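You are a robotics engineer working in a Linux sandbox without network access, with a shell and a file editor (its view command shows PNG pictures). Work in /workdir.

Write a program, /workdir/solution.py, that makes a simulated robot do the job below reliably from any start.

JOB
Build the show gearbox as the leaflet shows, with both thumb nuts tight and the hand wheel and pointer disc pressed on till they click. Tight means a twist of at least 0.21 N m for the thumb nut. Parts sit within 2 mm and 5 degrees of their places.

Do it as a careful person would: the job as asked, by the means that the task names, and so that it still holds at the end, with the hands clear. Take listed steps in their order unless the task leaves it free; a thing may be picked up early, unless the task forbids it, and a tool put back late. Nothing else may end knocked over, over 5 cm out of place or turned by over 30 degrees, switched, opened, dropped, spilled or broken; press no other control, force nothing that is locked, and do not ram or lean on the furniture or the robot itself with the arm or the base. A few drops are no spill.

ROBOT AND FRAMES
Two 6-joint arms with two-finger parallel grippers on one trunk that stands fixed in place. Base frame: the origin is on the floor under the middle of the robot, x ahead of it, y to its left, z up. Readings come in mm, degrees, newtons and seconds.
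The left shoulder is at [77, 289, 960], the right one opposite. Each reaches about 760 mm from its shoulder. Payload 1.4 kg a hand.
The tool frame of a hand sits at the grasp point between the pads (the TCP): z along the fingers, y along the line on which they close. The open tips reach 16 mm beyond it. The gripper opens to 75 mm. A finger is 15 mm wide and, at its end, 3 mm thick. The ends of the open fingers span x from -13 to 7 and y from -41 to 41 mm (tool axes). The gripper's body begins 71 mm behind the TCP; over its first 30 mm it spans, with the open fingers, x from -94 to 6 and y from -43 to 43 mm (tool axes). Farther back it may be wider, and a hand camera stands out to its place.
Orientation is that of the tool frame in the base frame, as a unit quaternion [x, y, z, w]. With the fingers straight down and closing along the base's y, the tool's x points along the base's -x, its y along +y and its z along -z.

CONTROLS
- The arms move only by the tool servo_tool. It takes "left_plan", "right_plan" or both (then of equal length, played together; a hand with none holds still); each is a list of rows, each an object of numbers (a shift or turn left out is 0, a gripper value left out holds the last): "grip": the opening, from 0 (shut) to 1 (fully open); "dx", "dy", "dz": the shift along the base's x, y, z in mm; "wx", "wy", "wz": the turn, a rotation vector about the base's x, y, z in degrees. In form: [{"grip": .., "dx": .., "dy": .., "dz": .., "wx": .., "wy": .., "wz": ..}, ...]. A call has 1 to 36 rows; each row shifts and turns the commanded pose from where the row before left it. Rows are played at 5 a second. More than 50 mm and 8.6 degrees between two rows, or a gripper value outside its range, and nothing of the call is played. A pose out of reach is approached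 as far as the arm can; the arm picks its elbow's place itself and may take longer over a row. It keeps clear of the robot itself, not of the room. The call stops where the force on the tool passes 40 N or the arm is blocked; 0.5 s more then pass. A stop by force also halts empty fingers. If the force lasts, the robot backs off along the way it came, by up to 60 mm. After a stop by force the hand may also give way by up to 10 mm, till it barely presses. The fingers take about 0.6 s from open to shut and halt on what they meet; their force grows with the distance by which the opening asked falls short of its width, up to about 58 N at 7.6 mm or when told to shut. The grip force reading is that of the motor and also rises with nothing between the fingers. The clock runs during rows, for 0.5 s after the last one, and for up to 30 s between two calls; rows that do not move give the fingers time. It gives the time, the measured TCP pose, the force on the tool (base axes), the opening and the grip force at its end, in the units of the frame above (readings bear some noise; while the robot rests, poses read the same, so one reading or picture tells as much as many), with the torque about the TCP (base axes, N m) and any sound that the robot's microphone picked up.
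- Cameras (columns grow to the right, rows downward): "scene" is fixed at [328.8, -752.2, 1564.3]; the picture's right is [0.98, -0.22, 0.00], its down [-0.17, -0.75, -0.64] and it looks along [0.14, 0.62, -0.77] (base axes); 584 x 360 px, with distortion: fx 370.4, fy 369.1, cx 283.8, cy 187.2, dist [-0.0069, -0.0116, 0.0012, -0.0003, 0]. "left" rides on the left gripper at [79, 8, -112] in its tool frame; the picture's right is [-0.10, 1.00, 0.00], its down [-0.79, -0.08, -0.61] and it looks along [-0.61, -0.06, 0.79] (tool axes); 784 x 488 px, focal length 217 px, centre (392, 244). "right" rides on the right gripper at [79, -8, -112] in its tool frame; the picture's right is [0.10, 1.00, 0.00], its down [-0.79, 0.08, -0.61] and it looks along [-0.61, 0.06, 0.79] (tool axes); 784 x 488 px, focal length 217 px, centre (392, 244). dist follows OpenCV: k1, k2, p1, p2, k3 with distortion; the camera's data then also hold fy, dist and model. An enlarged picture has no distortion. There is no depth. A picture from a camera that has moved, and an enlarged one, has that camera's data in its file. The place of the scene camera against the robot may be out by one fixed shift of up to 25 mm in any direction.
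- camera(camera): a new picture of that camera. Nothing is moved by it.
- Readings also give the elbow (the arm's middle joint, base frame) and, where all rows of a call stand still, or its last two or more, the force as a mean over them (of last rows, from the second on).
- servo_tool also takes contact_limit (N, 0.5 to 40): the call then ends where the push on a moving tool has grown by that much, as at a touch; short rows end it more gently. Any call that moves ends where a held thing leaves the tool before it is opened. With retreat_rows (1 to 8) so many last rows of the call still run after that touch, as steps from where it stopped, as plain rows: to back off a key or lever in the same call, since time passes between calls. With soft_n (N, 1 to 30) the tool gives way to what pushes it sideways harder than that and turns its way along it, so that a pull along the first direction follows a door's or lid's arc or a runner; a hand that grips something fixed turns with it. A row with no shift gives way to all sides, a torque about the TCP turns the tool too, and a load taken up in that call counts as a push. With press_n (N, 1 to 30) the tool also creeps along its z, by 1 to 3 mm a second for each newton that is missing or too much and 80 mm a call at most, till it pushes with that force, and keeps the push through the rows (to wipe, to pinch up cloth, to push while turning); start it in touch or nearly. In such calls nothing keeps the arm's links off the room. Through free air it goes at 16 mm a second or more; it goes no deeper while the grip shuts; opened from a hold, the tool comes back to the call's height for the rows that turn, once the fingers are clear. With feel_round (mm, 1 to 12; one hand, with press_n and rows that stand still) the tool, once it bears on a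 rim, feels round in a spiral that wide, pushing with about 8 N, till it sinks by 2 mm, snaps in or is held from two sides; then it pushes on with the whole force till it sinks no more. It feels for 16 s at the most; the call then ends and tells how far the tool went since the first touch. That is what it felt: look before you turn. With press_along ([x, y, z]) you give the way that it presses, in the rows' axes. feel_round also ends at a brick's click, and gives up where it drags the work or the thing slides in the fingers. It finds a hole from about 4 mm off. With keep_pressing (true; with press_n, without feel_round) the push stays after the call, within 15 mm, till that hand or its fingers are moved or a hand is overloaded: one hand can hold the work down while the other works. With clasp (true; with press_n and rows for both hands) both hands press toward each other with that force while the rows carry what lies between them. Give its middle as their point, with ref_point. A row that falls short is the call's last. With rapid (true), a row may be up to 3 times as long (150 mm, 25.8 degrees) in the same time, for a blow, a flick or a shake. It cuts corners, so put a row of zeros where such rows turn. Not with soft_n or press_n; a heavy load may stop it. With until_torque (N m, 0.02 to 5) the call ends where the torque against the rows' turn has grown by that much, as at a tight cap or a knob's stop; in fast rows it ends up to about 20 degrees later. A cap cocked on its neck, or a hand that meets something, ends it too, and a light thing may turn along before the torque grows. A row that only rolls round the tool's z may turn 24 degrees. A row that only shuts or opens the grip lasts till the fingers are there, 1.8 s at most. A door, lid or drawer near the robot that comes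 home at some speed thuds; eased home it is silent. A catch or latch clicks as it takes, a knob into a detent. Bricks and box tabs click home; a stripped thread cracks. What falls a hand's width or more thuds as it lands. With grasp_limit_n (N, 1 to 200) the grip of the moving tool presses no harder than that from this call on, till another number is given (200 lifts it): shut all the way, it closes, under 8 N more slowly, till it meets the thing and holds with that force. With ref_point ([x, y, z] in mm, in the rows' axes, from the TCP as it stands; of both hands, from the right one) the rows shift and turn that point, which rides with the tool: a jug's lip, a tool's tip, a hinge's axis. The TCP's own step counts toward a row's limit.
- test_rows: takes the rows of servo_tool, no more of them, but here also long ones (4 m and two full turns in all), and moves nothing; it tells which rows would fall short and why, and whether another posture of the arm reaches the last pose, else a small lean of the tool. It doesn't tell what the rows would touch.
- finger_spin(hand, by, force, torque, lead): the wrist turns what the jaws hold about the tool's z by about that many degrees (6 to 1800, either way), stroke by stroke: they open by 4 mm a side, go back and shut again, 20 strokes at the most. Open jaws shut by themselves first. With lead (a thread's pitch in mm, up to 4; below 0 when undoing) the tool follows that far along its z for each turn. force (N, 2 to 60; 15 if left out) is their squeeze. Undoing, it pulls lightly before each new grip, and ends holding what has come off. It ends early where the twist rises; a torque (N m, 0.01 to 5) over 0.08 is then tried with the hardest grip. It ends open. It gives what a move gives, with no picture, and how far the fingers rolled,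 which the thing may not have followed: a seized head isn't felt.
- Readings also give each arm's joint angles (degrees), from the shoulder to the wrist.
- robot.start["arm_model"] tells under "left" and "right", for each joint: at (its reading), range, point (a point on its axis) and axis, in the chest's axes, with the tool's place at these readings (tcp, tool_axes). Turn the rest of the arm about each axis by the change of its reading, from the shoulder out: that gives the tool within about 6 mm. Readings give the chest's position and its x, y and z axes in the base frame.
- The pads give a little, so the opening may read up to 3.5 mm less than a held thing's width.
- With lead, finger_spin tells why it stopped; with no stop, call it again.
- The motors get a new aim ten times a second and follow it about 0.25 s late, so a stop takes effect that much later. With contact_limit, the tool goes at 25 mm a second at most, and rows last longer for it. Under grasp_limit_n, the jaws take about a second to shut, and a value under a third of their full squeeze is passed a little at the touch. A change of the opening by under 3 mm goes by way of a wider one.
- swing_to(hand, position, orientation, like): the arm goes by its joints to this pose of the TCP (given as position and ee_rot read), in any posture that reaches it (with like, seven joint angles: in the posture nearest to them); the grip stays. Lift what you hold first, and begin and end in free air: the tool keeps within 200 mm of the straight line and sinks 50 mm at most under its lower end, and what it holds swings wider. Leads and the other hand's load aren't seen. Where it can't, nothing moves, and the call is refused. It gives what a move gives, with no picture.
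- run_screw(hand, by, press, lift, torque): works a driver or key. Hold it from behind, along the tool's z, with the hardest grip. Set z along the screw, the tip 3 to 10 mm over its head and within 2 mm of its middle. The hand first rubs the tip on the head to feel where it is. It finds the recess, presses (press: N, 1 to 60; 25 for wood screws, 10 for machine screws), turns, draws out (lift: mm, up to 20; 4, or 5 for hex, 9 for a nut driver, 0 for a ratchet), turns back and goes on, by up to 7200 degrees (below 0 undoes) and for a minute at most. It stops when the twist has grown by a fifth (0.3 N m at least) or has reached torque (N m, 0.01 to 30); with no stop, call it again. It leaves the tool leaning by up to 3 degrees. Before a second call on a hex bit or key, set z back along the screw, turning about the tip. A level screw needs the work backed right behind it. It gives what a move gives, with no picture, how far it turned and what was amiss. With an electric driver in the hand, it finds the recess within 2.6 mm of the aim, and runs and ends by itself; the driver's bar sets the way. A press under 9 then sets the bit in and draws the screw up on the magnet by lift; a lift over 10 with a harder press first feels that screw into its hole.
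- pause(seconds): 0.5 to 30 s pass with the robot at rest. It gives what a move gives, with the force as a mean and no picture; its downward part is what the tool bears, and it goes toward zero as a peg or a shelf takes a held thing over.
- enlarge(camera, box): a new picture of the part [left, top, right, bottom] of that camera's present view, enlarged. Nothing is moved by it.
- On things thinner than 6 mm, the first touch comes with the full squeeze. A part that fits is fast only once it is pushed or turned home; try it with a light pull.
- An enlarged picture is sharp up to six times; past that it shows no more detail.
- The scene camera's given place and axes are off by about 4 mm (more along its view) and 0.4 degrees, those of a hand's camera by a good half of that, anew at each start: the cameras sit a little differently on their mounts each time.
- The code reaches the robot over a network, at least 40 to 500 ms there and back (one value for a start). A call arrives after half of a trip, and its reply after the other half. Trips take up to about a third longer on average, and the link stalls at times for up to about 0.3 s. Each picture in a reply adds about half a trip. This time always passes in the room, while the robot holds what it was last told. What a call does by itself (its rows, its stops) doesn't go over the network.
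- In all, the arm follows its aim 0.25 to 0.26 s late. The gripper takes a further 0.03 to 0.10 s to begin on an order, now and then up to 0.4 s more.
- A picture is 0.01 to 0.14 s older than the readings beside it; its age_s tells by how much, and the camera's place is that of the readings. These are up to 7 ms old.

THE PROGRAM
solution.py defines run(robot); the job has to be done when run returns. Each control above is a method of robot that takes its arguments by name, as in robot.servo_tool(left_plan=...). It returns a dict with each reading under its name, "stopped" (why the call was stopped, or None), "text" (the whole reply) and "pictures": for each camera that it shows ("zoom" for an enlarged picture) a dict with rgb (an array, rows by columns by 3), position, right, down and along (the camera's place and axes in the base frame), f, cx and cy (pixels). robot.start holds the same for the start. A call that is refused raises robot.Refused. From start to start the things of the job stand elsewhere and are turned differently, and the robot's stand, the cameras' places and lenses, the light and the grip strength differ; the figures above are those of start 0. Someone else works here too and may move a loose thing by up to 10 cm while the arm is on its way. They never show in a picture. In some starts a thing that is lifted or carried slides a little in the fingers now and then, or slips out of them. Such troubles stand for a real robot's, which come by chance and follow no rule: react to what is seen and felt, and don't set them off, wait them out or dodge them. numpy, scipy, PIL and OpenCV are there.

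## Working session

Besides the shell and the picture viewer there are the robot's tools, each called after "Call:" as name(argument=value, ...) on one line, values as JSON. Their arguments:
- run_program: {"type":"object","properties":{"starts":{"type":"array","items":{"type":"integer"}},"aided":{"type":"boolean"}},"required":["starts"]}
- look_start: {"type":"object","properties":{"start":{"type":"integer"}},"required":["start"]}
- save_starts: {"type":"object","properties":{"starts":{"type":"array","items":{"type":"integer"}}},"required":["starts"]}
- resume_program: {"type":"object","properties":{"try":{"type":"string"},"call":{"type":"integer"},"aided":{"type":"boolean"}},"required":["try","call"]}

Start 0 reads:
time: 0.0
left_position: [316.1, 106.0, 986.8]
left_ee_rot: [0.002, 1.0, -0.003, 0.0]
left_contact_force: [0.3, 0.6, -0.3]
left_torque: [0.01, -0.02, 0.0]
left_opening: 75.1
left_grasp_force: 0.1
left_joint angles: [32.8, 18.9, 0.0, 81.0, 80.1, 89.7, 32.6]
left_elbow: [149.1, 243.0, 1209.9]
right_position: [249.9, -477.9, 957.2]
right_ee_rot: [0.0, 1.0, 0.0, -0.001]
right_contact_force: [0.3, -0.2, -0.6]
right_torque: [0.0, 0.0, 0.0]
right_opening: 75.1
right_grasp_force: 0.1
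right_joint angles: [-37.2, 5.1, 0.0, 104.4, 70.6, 90.0, -37.2]
right_elbow: [95.0, -325.9, 1223.1]
chest position: [0.0, -0.0, 960.0]
chest axes: [[1.0, 0.0, 0.0], [0.0, 1.0, 0.0], [0.0, 0.0, 1.0]]
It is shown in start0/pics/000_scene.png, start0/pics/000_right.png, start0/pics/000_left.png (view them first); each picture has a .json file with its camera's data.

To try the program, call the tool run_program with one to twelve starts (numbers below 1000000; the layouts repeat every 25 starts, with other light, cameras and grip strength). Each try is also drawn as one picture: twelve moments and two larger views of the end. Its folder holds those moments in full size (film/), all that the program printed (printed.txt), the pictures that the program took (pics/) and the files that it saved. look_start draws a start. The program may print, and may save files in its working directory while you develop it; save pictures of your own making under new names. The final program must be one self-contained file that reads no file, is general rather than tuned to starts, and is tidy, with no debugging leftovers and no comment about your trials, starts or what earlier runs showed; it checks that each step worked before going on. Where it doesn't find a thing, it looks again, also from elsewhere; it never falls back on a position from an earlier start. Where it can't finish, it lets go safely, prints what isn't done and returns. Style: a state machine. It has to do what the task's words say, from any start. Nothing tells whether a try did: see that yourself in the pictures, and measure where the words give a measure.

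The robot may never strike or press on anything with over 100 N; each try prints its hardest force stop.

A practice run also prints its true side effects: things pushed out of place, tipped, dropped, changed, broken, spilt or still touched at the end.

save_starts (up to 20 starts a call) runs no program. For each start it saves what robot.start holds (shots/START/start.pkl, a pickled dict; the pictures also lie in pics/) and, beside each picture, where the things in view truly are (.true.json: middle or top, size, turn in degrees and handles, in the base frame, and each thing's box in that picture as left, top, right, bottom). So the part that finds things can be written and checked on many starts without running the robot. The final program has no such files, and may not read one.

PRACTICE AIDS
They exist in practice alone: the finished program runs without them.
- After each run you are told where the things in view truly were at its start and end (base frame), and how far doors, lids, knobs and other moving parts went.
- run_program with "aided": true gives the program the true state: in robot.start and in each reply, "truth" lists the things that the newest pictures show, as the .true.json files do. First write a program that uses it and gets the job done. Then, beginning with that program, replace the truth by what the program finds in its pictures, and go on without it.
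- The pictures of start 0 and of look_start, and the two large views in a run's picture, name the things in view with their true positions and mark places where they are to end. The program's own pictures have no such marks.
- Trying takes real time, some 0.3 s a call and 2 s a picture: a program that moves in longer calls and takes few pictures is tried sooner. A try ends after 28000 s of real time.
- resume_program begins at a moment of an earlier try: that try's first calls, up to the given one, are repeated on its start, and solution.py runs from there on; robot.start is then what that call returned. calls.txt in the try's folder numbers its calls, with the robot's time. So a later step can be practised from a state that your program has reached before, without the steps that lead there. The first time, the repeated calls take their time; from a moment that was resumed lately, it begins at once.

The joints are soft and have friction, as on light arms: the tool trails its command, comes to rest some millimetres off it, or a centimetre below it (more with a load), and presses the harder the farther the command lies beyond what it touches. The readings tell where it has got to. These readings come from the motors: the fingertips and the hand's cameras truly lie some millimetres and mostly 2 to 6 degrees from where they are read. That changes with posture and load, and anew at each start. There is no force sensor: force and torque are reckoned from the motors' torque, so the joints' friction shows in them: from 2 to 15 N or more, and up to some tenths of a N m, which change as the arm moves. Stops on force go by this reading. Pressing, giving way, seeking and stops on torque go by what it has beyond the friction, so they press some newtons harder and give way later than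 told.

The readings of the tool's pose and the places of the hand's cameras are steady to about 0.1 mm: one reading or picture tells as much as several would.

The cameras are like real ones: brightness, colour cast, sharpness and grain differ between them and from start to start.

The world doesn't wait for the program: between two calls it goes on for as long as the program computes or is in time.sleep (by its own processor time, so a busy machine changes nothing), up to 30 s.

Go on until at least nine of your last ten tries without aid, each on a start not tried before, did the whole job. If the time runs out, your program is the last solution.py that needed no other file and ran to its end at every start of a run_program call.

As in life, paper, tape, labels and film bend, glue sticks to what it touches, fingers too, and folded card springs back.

```bash
cd /workdir; ls -laR . | head -50; cat start0/pics/*.json; nproc; free -g; python3 --version
```

```text
.:
total 16
drwxr-xr-x  4 agent agent 4096 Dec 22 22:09 .
drwxr-xr-x 22 root  root  4096 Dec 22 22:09 ..
drwxr-xr-x  2 agent agent 4096 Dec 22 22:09 pics
drwxr-xr-x  3 agent agent 4096 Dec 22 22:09 start0

./pics:
total 8
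drwxr-xr-x 2 agent agent 4096 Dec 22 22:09 .
drwxr-xr-x 4 agent agent 4096 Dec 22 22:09 ..

./start0:
total 12
drwxr-xr-x 3 agent agent 4096 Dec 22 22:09 .
drwxr-xr-x 4 agent agent 4096 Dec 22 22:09 ..
drwxr-xr-x 2 agent agent 4096 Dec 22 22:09 pics

./start0/pics:
total 1440
drwxr-xr-x 2 agent agent   4096 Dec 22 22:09 .
drwxr-xr-x 3 agent agent   4096 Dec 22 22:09 ..
-rw-r--r-- 1 agent agent    195 Jan  1  1970 000_left.json
-rw-r--r-- 1 agent agent 611452 Jan  1  1970 000_left.png
-rw-r--r-- 1 agent agent    196 Jan  1  1970 000_right.json
-rw-r--r-- 1 agent agent 468171 Jan  1  1970 000_right.png
-rw-r--r-- 1 agent agent    277 Jan  1  1970 000_scene.json
-rw-r--r-- 1 agent agent 365905 Jan  1  1970 000_scene.png
{"position": [236.4, 113.8, 1098.3], "right": [0.0994, 0.995, -0.004], "down": [0.7882, -0.0763, 0.6106], "along": [0.6074, -0.064, -0.7919], "f": 216.8, "cx": 392.0, "cy": 244.0, "age_s": 0.039}{"position": [170.3, -486.1, 1069.5], "right": [-0.098, 0.9952, 0.0025], "down": [0.7892, 0.0761, 0.6094], "along": [0.6063, 0.0616, -0.7929], "f": 216.8, "cx": 392.0, "cy": 244.0, "age_s": 0.053}{"position": [328.8, -752.2, 1564.3], "right": [0.9763, -0.2165, 0.0], "down": [-0.1666, -0.7512, -0.6387], "along": [0.1382, 0.6235, -0.7695], "f": 370.4, "cx": 283.8, "cy": 187.2, "fy": 369.1, "dist": [-0.0069, -0.0116, 0.0012, -0.0003, 0], "model": "radial", "age_s": 0.056}2
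               total        used        free      shared  buff/cache   available
Mem:               3           0           3           0           0           3
Swap:              0           0           0
Python 3.13.15
```

View /workdir/start0/pics/000_scene.png

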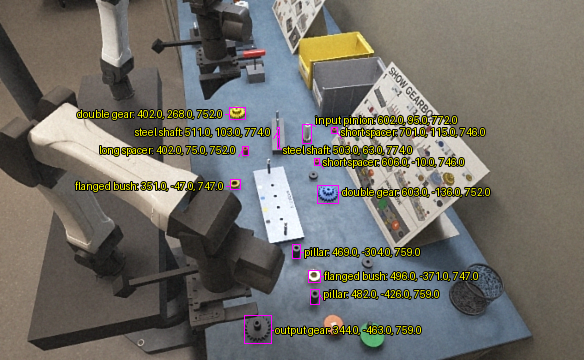

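View /workdir/start0/pics/000_right.png

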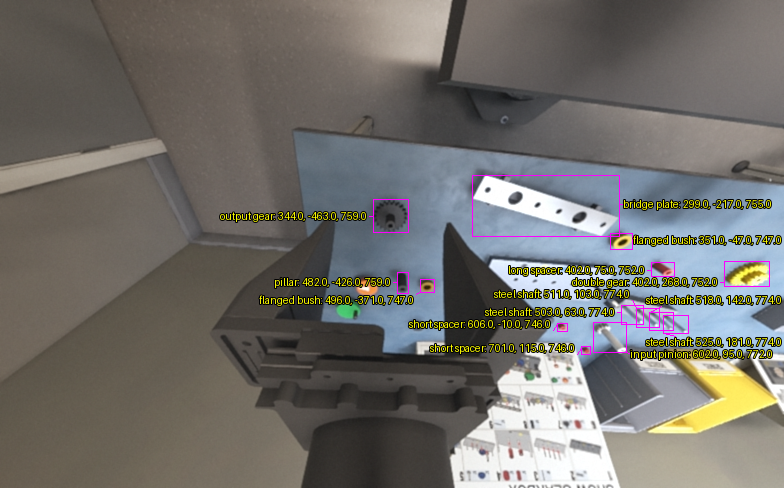

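View /workdir/start0/pics/000_left.png

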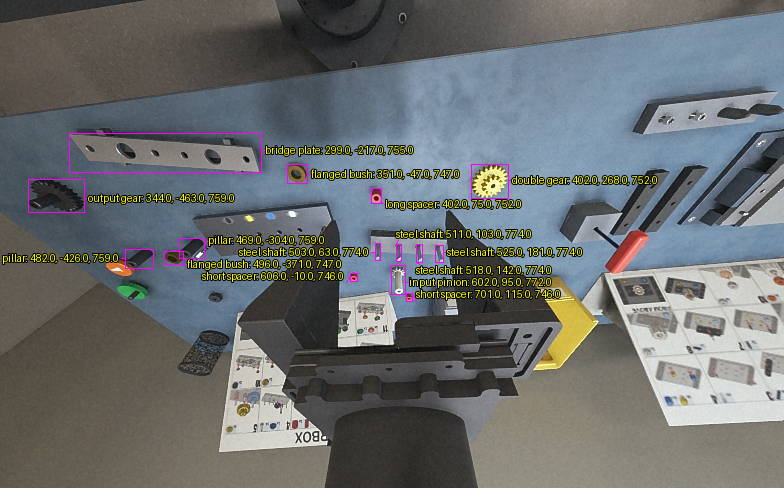

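Call:
save_starts(starts=[0,1,2,3,4,5,6,7,8,9,10,11])

```text
shots/0: start.pkl, pics/000_scene.true.json, pics/000_right.true.json, pics/000_left.true.json
shots/1: start.pkl, pics/000_scene.true.json, pics/000_right.true.json, pics/000_left.true.json
shots/2: start.pkl, pics/000_scene.true.json, pics/000_right.true.json, pics/000_left.true.json
shots/3: start.pkl, pics/000_scene.true.json, pics/000_right.true.json, pics/000_left.true.json
shots/4: start.pkl, pics/000_scene.true.json, pics/000_right.true.json, pics/000_left.true.json
shots/5: start.pkl, pics/000_scene.true.json, pics/000_right.true.json, pics/000_left.true.json
shots/6: start.pkl, pics/000_scene.true.json, pics/000_right.true.json, pics/000_left.true.json
shots/7: start.pkl, pics/000_scene.true.json, pics/000_right.true.json, pics/000_left.true.json
shots/8: start.pkl, pics/000_scene.true.json, pics/000_right.true.json, pics/000_left.true.json
shots/9: start.pkl, pics/000_scene.true.json, pics/000_right.true.json, pics/000_left.true.json
shots/10: start.pkl, pics/000_scene.true.json, pics/000_right.true.json, pics/000_left.true.json
shots/11: start.pkl, pics/000_scene.true.json, pics/000_right.true.json, pics/000_left.true.json
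```

```bash
cd /workdir; cat > solution.py <<'EOF'
import pickle
def run(robot):
    s = robot.start
    print({k:v for k,v in s.items() if k!='pictures'})
    print([m for m in dir(robot) if not m.startswith('_')])
    for box in ([320,55,500,250],[350,60,450,140],[330,100,420,180],[390,110,490,200],[330,160,430,250],[240,100,345,250],[230,230,400,355]):
        r = robot.enlarge(camera='scene', box=box)
        print(r['text'], r['pictures']['zoom']['rgb'].shape)
EOF
```

```text
(no output)
```

Call:
run_program(starts=[0], aided=true)

```text
start 0: the program ran to its end; ended at 2 s after 7 calls; force stops 0; side effects: none; picture: runs/002_start0/film.png
truly, at the start (base frame, mm): steel shaft middle [525.0, 181.0, 774.0], turned -100.0 degrees; steel shaft middle [518.0, 142.0, 774.0], turned -100.0 degrees; steel shaft middle [511.0, 103.0, 774.0], turned -100.0 degrees; steel shaft middle [503.0, 63.0, 774.0], turned -100.0 degrees; input pinion middle [602.0, 95.0, 772.0], turned 93.0 degrees; double gear middle [603.0, -136.0, 752.0], turned 166.0 degrees; double gear middle [402.0, 268.0, 752.0], turned -122.0 degrees; output gear middle [344.0, -463.0, 759.0], turned -119.0 degrees; short spacer middle [606.0, -10.0, 746.0], turned -148.0 degrees; short spacer middle [701.0, 115.0, 746.0], turned 83.0 degrees; long spacer middle [402.0, 75.0, 752.0], turned 120.0 degrees; bridge plate middle [299.0, -217.0, 755.0], turned -100.0 degrees; pillar middle [469.0, -304.0, 759.0], turned 117.0 degrees; flanged bush middle [351.0, -47.0, 747.0], turned 76.0 degrees; pillar middle [482.0, -426.0, 759.0], turned 78.0 degrees; flanged bush middle [496.0, -371.0, 747.0], turned 105.0 degrees
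truly, at the end (base frame, mm): steel shaft middle [525.0, 181.0, 774.0], turned -100.0 degrees; steel shaft middle [518.0, 142.0, 774.0], turned -100.0 degrees; steel shaft middle [511.0, 103.0, 774.0], turned -100.0 degrees; steel shaft middle [503.0, 63.0, 774.0], turned -100.0 degrees; input pinion middle [602.0, 95.0, 772.0], turned 93.0 degrees; double gear middle [603.0, -136.0, 752.0], turned 166.0 degrees; double gear middle [402.0, 268.0, 752.0], turned -122.0 degrees; output gear middle [344.0, -463.0, 759.0], turned -119.0 degrees; short spacer middle [606.0, -10.0, 746.0], turned -148.0 degrees; short spacer middle [701.0, 115.0, 746.0], turned 83.0 degrees; long spacer middle [402.0, 75.0, 752.0], turned 120.0 degrees; bridge plate middle [299.0, -217.0, 755.0], turned -100.0 degrees; pillar middle [469.0, -304.0, 759.0], turned 117.0 degrees; flanged bush middle [351.0, -47.0, 747.0], turned 76.0 degrees; pillar middle [482.0, -426.0, 759.0], turned 78.0 degrees; flanged bush middle [496.0, -371.0, 747.0], turned 105.0 degrees
-217.0, 755.0], 'size': [244.0, 36.0, 6.0], 'yaw': -100.0, 'tilt': 0, 'foot_top_z': [752.0, 758.0]}, {'name': 'pillar', 'centre': [469.0, -304.0, 759.0], 'size': [20.0, 19.0, 38.0], 'yaw': 117.0, 'tilt': 0, 'foot_top_z': [740.0, 778.0]}, {'name': 'flanged bush', 'centre': [351.0, -47.0, 747.0], 'size': [28.0, 28.0, 14.0], 'yaw': 76.0, 'tilt': 0, 'foot_top_z': [740.0, 753.0]}, {'name': 'pillar', 'centre': [482.0, -426.0, 759.0], 'size': [20.0, 19.0, 38.0], 'yaw': 78.0, 'tilt': 0, 'foot_top_z': [740.0, 778.0]}, {'name': 'flanged bush', 'centre': [496.0, -371.0, 747.0], 'size': [28.0, 28.0, 14.0], 'yaw': 105.0, 'tilt': 0, 'foot_top_z': [740.0, 753.0]}], 'arm_model': {'left': {'at': [32.79, 18.86, 0.0, 80.97, 80.05, 89.73, 32.62], 'range':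 [[-148.0, 173.0], [-88.0, 118.0], [0.0, 0.0], [2.0, 175.0], [-88.0, 88.0], [2.0, 178.0], [-118.0, 118.0]], 'point': [[60.0, 300.0, -40.9], [76.8, 289.1, 0.0], [76.8, 289.1, 0.0], [148.5, 242.9, 249.8], [360.1, 106.7, 267.1], [393.4, 85.2, 193.2], [360.2, 106.4, 157.8]], 'axis': [[0.0, 0.0, -1.0], [0.5415, 0.8407, 0.0], [0.0, 0.0, 0.0], [0.5415, 0.8407, 0.0], [0.5415, 0.8407, 0.0], [0.8407, -0.5415, 0.002], [0.0008, 0.0051, 1.0]], 'slides': [False, False, False, False, False, False, False], 'tcp': [316.1, 105.9, 26.9], 'tool_axes': [[-1.0, 0.0029, 0.0008], [0.0029, 1.0, -0.0051], [-0.0008, -0.0051, -1.0]]}, 'right': {'at': [-37.24, 5.14, 0.0, 104.43, 70.58, 90.05, -37.22], 'range': [[-148.0, 173.0], [-88.0, 118.0], [0.0, 0.0], [2.0, 175.0], [-88.0, 88.0], [2.0, 178.0], [-118.0, 118.0]], 'point': [[60.0, -300.0, -40.9], [75.9, -312.1, 0.0], [75.9, -312.1, 0.0], [94.8, -326.4, 262.9], [294.5, -478.3, 237.4], [325.8, -502.1, 163.3], [294.3, -478.2, 128.1]], 'axis': [[0.0, 0.0, 1.0], [0.6052, 0.7961, 0.0], [0.0, 0.0, 0.0], [0.6052, 0.7961, 0.0], [0.6052, 0.7961, 0.0], [-0.7961, 0.6052, 0.0026], [-0.0026, 0.0009, -1.0]], 'slides': [False, False, False, False, False, False, False], 'tcp': [249.9, -478.0, -2.8], 'tool_axes': [[-1.0, 0.0003, 0.0026], [0.0003, 1.0, 0.0009], [-0.0026, 0.0009, -1.0]]}}}
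['Refused', 'start']
1.82 times; it has an f, cx and cy of its own (359, 584, 3)
4.44 times; it has an f, cx and cy of its own (359, 584, 3)
4.46 times; it has an f, cx and cy of its own (359, 584, 3)
3.95 times; it has an f, cx and cy of its own (359, 584, 3)
3.97 times; it has an f, cx and cy of its own (359, 584, 3)
2.39 times; it has an f, cx and cy of its own (359, 584, 3)
2.86 times; it has an f, cx and cy of its own (359, 584, 3)
```

```bash
cd /workdir; ls -R runs/002_start0 | head -60; cat runs/002_start0/printed.txt | head -c 6000; cat runs/002_start0/calls.txt; cat shots/0/pics/000_left.true.json
```

```text
runs/002_start0:
calls.txt
film
film.png
pics
printed.txt
solution.py

runs/002_start0/film:
00_0s.png
01_0s.png
02_0s.png
03_0s.png
04_0s.png
05_0s.png
06_2s.png
07_2s.png
08_2s.png
09_2s.png
10_2s.png
11_2s.png

runs/002_start0/pics:
000_left.json
000_left.png
000_right.json
000_right.png
000_scene.json
000_scene.png
001_zoom.json
001_zoom.png
002_zoom.json
002_zoom.png
003_zoom.json
003_zoom.png
004_zoom.json
004_zoom.png
005_zoom.json
005_zoom.png
006_zoom.json
006_zoom.png
007_zoom.json
007_zoom.png
{'stopped': None, 'text': 'time: 0.0\nleft_position: [316.1, 106.0, 986.8]\nleft_ee_rot: [0.002, 1.0, -0.003, 0.0]\nleft_contact_force: [0.3, 0.6, -0.3]\nleft_torque: [0.01, -0.02, 0.0]\nleft_opening: 75.1\nleft_grasp_force: 0.1\nleft_joint angles: [32.8, 18.9, 0.0, 81.0, 80.1, 89.7, 32.6]\nleft_elbow: [149.1, 243.0, 1209.9]\nright_position: [249.9, -477.9, 957.2]\nright_ee_rot: [0.0, 1.0, 0.0, -0.001]\nright_contact_force: [0.3, -0.2, -0.6]\nright_torque: [0.0, 0.0, 0.0]\nright_opening: 75.1\nright_grasp_force: 0.1\nright_joint angles: [-37.2, 5.1, 0.0, 104.4, 70.6, 90.0, -37.2]\nright_elbow: [95.0, -325.9, 1223.1]\nchest position: [0.0, -0.0, 960.0]\nchest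 axes: [[1.0, 0.0, 0.0], [0.0, 1.0, 0.0], [0.0, 0.0, 1.0]]', 'time': 0.0, 'left_position': [316.1, 106.0, 986.8], 'left_ee_rot': [0.002, 1.0, -0.003, 0.0], 'left_contact_force': [0.3, 0.6, -0.3], 'left_torque': [0.01, -0.02, 0.0], 'left_opening': 75.1, 'left_grasp_force': 0.1, 'left_joint angles': [32.8, 18.9, 0.0, 81.0, 80.1, 89.7, 32.6], 'left_elbow': [149.1, 243.0, 1209.9], 'right_position': [249.9, -477.9, 957.2], 'right_ee_rot': [0.0, 1.0, 0.0, -0.001], 'right_contact_force': [0.3, -0.2, -0.6], 'right_torque': [0.0, 0.0, 0.0], 'right_opening': 75.1, 'right_grasp_force': 0.1, 'right_joint angles': [-37.2, 5.1, 0.0, 104.4, 70.6, 90.0, -37.2], 'right_elbow': [95.0, -325.9, 1223.1], 'chest position': [0.0, -0.0, 960.0], 'chest axes': [[1.0, 0.0, 0.0], [0.0, 1.0, 0.0], [0.0, 0.0, 1.0]], 'truth': [{'name': 'steel shaft', 'centre': [525.0, 181.0, 774.0], 'size': [8.0, 8.0, 58.0], 'yaw': -100.0, 'tilt': 0, 'foot_top_z': [745.0, 803.0]}, {'name': 'steel shaft', 'centre': [518.0, 142.0, 774.0], 'size': [8.0, 8.0, 58.0], 'yaw': -100.0, 'tilt': 0, 'foot_top_z': [745.0, 803.0]}, {'name': 'steel shaft', 'centre': [511.0, 103.0, 774.0], 'size': [8.0, 8.0, 58.0], 'yaw': -100.0, 'tilt': 0, 'foot_top_z': [745.0, 803.0]}, {'name': 'steel shaft', 'centre': [503.0, 63.0, 774.0], 'size': [8.0, 8.0, 58.0], 'yaw': -100.0, 'tilt': 0, 'foot_top_z': [745.0, 803.0]}, {'name': 'input pinion', 'centre': [602.0, 95.0, 772.0], 'size': [31.0, 32.0, 64.0], 'yaw': 93.0, 'tilt': 0, 'foot_top_z': [740.0, 804.0]}, {'name': 'double gear', 'centre': [603.0, -136.0, 752.0], 'size': [57.0, 57.0, 24.0], 'yaw': 166.0, 'tilt': 0, 'foot_top_z': [740.0, 764.0]}, {'name': 'double gear', 'centre': [402.0, 268.0, 752.0], 'size': [57.0, 57.0, 24.0], 'yaw': -122.0, 'tilt': 0, 'foot_top_z': [740.0, 764.0]}, {'name': 'output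 gear', 'centre': [344.0, -463.0, 759.0], 'size': [57.0, 57.0, 39.0], 'yaw': -119.0, 'tilt': 0, 'foot_top_z': [740.0, 779.0]}, {'name': 'short spacer', 'centre': [606.0, -10.0, 746.0], 'size': [16.0, 15.0, 12.0], 'yaw': -148.0, 'tilt': 0, 'foot_top_z': [740.0, 752.0]}, {'name': 'short spacer', 'centre': [701.0, 115.0, 746.0], 'size': [16.0, 15.0, 12.0], 'yaw': 83.0, 'tilt': 0, 'foot_top_z': [740.0, 752.0]}, {'name': 'long spacer', 'centre': [402.0, 75.0, 752.0], 'size': [16.0, 15.0, 25.0], 'yaw': 120.0, 'tilt': 0, 'foot_top_z': [740.0, 765.0]}, {'name': 'bridge plate', 'centre': [299.0, -217.0, 755.0], 'size': [244.0, 36.0, 6.0], 'yaw': -100.0, 'tilt': 0, 'foot_top_z': [752.0, 758.0]}, {'name': 'pillar', 'centre': [469.0, -304.0, 759.0], 'size': [20.0, 19.0, 38.0], 'yaw': 117.0, 'tilt': 0, 'foot_top_z': [740.0, 778.0]}, {'name': 'flanged bush', 'centre': [351.0, -47.0, 747.0], 'size': [28.0, 28.0, 14.0], 'yaw': 76.0, 'tilt': 0, 'foot_top_z': [740.0, 753.0]}, {'name': 'pillar', 'centre': [482.0, -426.0, 759.0], 'size': [20.0, 19.0, 38.0], 'yaw': 78.0, 'tilt': 0, 'foot_top_z': [740.0, 778.0]}, {'name': 'flanged bush', 'centre': [496.0, -371.0, 747.0], 'size': [28.0, 28.0, 14.0], 'yaw': 105.0, 'tilt': 0, 'foot_top_z': [740.0, 753.0]}], 'arm_model': {'left': {'at': [32.79, 18.86, 0.0, 80.97, 80.05, 89.73, 32.62], 'range': [[-148.0, 173.0], [-88.0, 118.0], [0.0, 0.0], [2.0, 175.0], [-88.0, 88.0], [2.0, 178.0], [-118.0, 118.0]], 'point': [[60.0, 300.0, -40.9], [76.8, 289.1, 0.0], [76.8, 289.1, 0.0], [148.5, 242.9, 249.8], [360.1, 106.7, 267.1], [393.4, 85.2, 193.2], [360.2, 106.4, 157.8]], 'axis': [[0.0, 0.0, -1.0], [0.5415, 0.8407, 0.0], [0.0, 0.0, 0.0], [0.5415, 0.8407, 0.0], [0.5415, 0.8407, 0.0], [0.8407, -0.5415, 0.002], [0.0008, 0.0051, 1.0]], 'slides': [False, False, False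, False, False, False, False], 'tcp': [316.1, 105.9, 26.9], 'tool_axes': [[-1.0, 0.0029, 0.0008], [0.0029, 1.0, -0.0051], [-0.0008, -0.0051, -1.0]]}, 'right': {'at': [-37.24, 5.14, 0.0, 104.43, 70.58, 90.05, -37.22], 'range': [[-148.0, 173.0], [-88.0, 118.0], [0.0, 0.0], [2.0, 175.0], [-88.0, 88.0], [2.0, 178.0], [-118.0, 118.0]], 'point': [[60.0, -300.0, -40.9], [75.9, -312.1, 0.0], [75.9, -312.1, 0.0], [94.8, -326.4, 262.9], [294.5, -478.3, 237.4], [325.8, -502.1, 163.3], [294.3, -478.2, 128.1]], 'axis': [[0.0, 0.0, 1.0], [0.6052, 0.7961, 0.0], [0.0, 0.0, 0.0], [0.6052, 0.7961, 0.0], [0.6052, 0.7961, 0.0], [-0.7961, 0.6052, 0.0026], [-0.0026, 0.0009, -1.0]], 'slides': [False, False, False, False, False, False, False], 'tcp': [249.9, -478.0, -2.8], 'tool_axes': [[-1.0, 0.0003, 0.0026], [0.0003, 1.0, 0.0009], [-0.0026, 0.0009, -1.0]]}}}
['Refused', 'start']
1.82 times; it has an f, cx and cy of its own (359, 584, 3)
4.44 times; it has an f, cx and cy of its own (359, 584, 3)
4.46 times; it has an f, cx and cy of its own (359, 584, 3)
3.95 times; it has an f, cx and cy of its own (359, 584, 3)
3.97 times; it has an f, cx and cy of its own (359, 584, 3)
2.39 times; it has an f, cx and cy of its own (359, 584, 3)
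2.86 times; it has an f, cx and cy of its own (359, 584, 3)
1 0.1 s enlarge
2 0.4 s enlarge
3 0.7 s enlarge
4 1.0 s enlarge
5 1.4 s enlarge
6 1.6 s enlarge
7 1.9 s enlarge
{"time_s": 0.0, "things": [{"name": "steel shaft", "centre": [525.0, 181.0, 774.0], "size": [8.0, 8.0, 58.0], "yaw": -100.0, "tilt": 0, "foot_top_z": [745.0, 803.0], "box": [435, 245, 443, 262]}, {"name": "steel shaft", "centre": [518.0, 142.0, 774.0], "size": [8.0, 8.0, 58.0], "yaw": -100.0, "tilt": 0, "foot_top_z": [745.0, 803.0], "box": [416, 244, 422, 262]}, {"name": "steel shaft", "centre": [511.0, 103.0, 774.0], "size": [8.0, 8.0, 58.0], "yaw": -100.0, "tilt": 0, "foot_top_z": [745.0, 803.0], "box": [396, 244, 401, 261]}, {"name": "steel shaft", "centre": [503.0, 63.0, 774.0], "size": [8.0, 8.0, 58.0], "yaw": -100.0, "tilt": 0, "foot_top_z": [745.0, 803.0], "box": [375, 243, 380, 260]}, {"name": "input pinion", "centre": [602.0, 95.0, 772.0], "size": [31.0, 32.0, 64.0], "yaw": 93.0, "tilt": 0, "foot_top_z": [740.0, 804.0], "box": [391, 265, 405, 294]}, {"name": "double gear", "centre": [603.0, -136.0, 752.0], "size": [57.0, 57.0, 24.0], "yaw": 166.0, "tilt": 0, "foot_top_z": [740.0, 764.0]}, {"name": "double gear", "centre": [402.0, 268.0, 752.0], "size": [57.0, 57.0, 24.0], "yaw": -122.0, "tilt": 0, "foot_top_z": [740.0, 764.0], "box": [471, 164, 508, 198]}, {"name": "output gear", "centre": [344.0, -463.0, 759.0], "size": [57.0, 57.0, 39.0], "yaw": -119.0, "tilt": 0, "foot_top_z": [740.0, 779.0], "box": [28, 179, 84, 212]}, {"name": "short spacer", "centre": [606.0, -10.0, 746.0], "size": [16.0, 15.0, 12.0], "yaw": -148.0, "tilt": 0, "foot_top_z": [740.0, 752.0], "box": [350, 273, 357, 281]}, {"name": "short spacer", "centre": [701.0, 115.0, 746.0], "size": [16.0, 15.0, 12.0], "yaw": 83.0, "tilt":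 0, "foot_top_z": [740.0, 752.0], "box": [406, 293, 412, 301]}, {"name": "long spacer", "centre": [402.0, 75.0, 752.0], "size": [16.0, 15.0, 25.0], "yaw": 120.0, "tilt": 0, "foot_top_z": [740.0, 765.0], "box": [371, 188, 381, 203]}, {"name": "bridge plate", "centre": [299.0, -217.0, 755.0], "size": [244.0, 36.0, 6.0], "yaw": -100.0, "tilt": 0, "foot_top_z": [752.0, 758.0], "box": [69, 133, 261, 172]}, {"name": "pillar", "centre": [469.0, -304.0, 759.0], "size": [20.0, 19.0, 38.0], "yaw": 117.0, "tilt": 0, "foot_top_z": [740.0, 778.0], "box": [179, 238, 204, 258]}, {"name": "flanged bush", "centre": [351.0, -47.0, 747.0], "size": [28.0, 28.0, 14.0], "yaw": 76.0, "tilt": 0, "foot_top_z": [740.0, 753.0], "box": [287, 164, 307, 183]}, {"name": "pillar", "centre": [482.0, -426.0, 759.0], "size": [20.0, 19.0, 38.0], "yaw": 78.0, "tilt": 0, "foot_top_z": [740.0, 778.0], "box": [125, 249, 153, 268]}, {"name": "flanged bush", "centre": [496.0, -371.0, 747.0], "size": [28.0, 28.0, 14.0], "yaw": 105.0, "tilt": 0, "foot_top_z": [740.0, 753.0], "box": [164, 251, 183, 264]}]}
```

View /workdir/runs/002_start0/film.png

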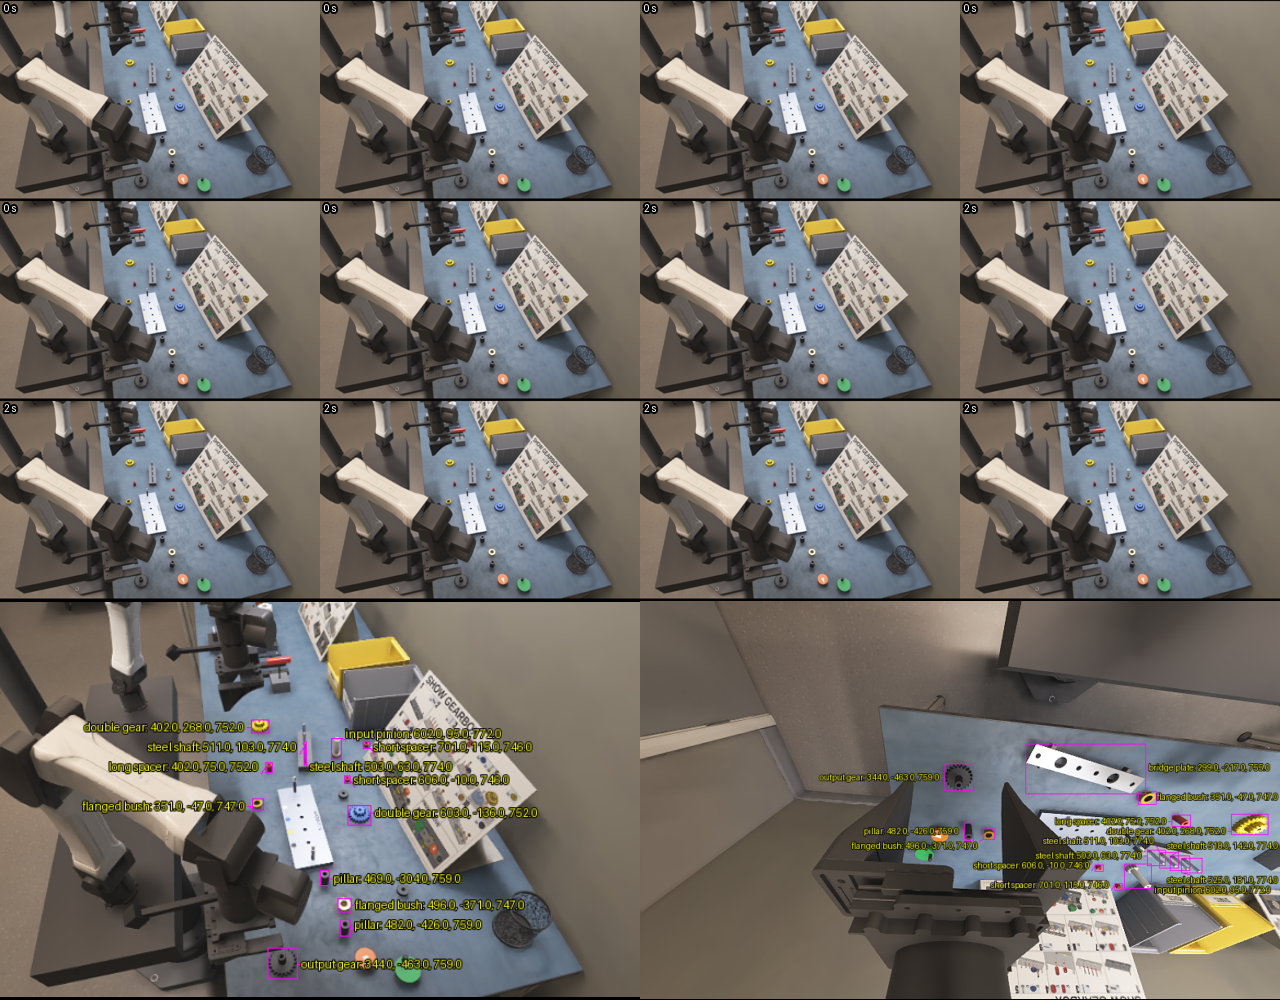

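```bash
cd /workdir; mkdir -p tools view; cat > tools/mont.py <<'EOF'
import sys, cv2, numpy as np
# usage: mont.py out cols scale files...
out, cols, sc = sys.argv[1], int(sys.argv[2]), float(sys.argv[3])
ims=[]
for f in sys.argv[4:]:
    im=cv2.imread(f)
    im=cv2.resize(im,None,fx=sc,fy=sc,interpolation=cv2.INTER_AREA if sc<1 else cv2.INTER_CUBIC)
    cv2.putText(im,'/'.join(f.split('/')[-3::2]),(3,12),0,0.4,(0,255,255),1)
    ims.append(im)
h=max(i.shape[0] for i in ims); w=max(i.shape[1] for i in ims)
rows=(len(ims)+cols-1)//cols
M=np.zeros((rows*h,cols*w,3),np.uint8)
for k,i in enumerate(ims):
    M[(k//cols)*h:(k//cols)*h+i.shape[0],(k%cols)*w:(k%cols)*w+i.shape[1]]=i
cv2.imwrite(out,M)
EOF
python3 tools/mont.py view/a.png 2 1.2 runs/002_start0/pics/00[2-7]_zoom.png; python3 tools/mont.py view/b.png 3 0.9 shots/{0,1,2,3,4,5,6,7,8,9,10,11}/pics/000_scene.png
```

```text
(no output)
```

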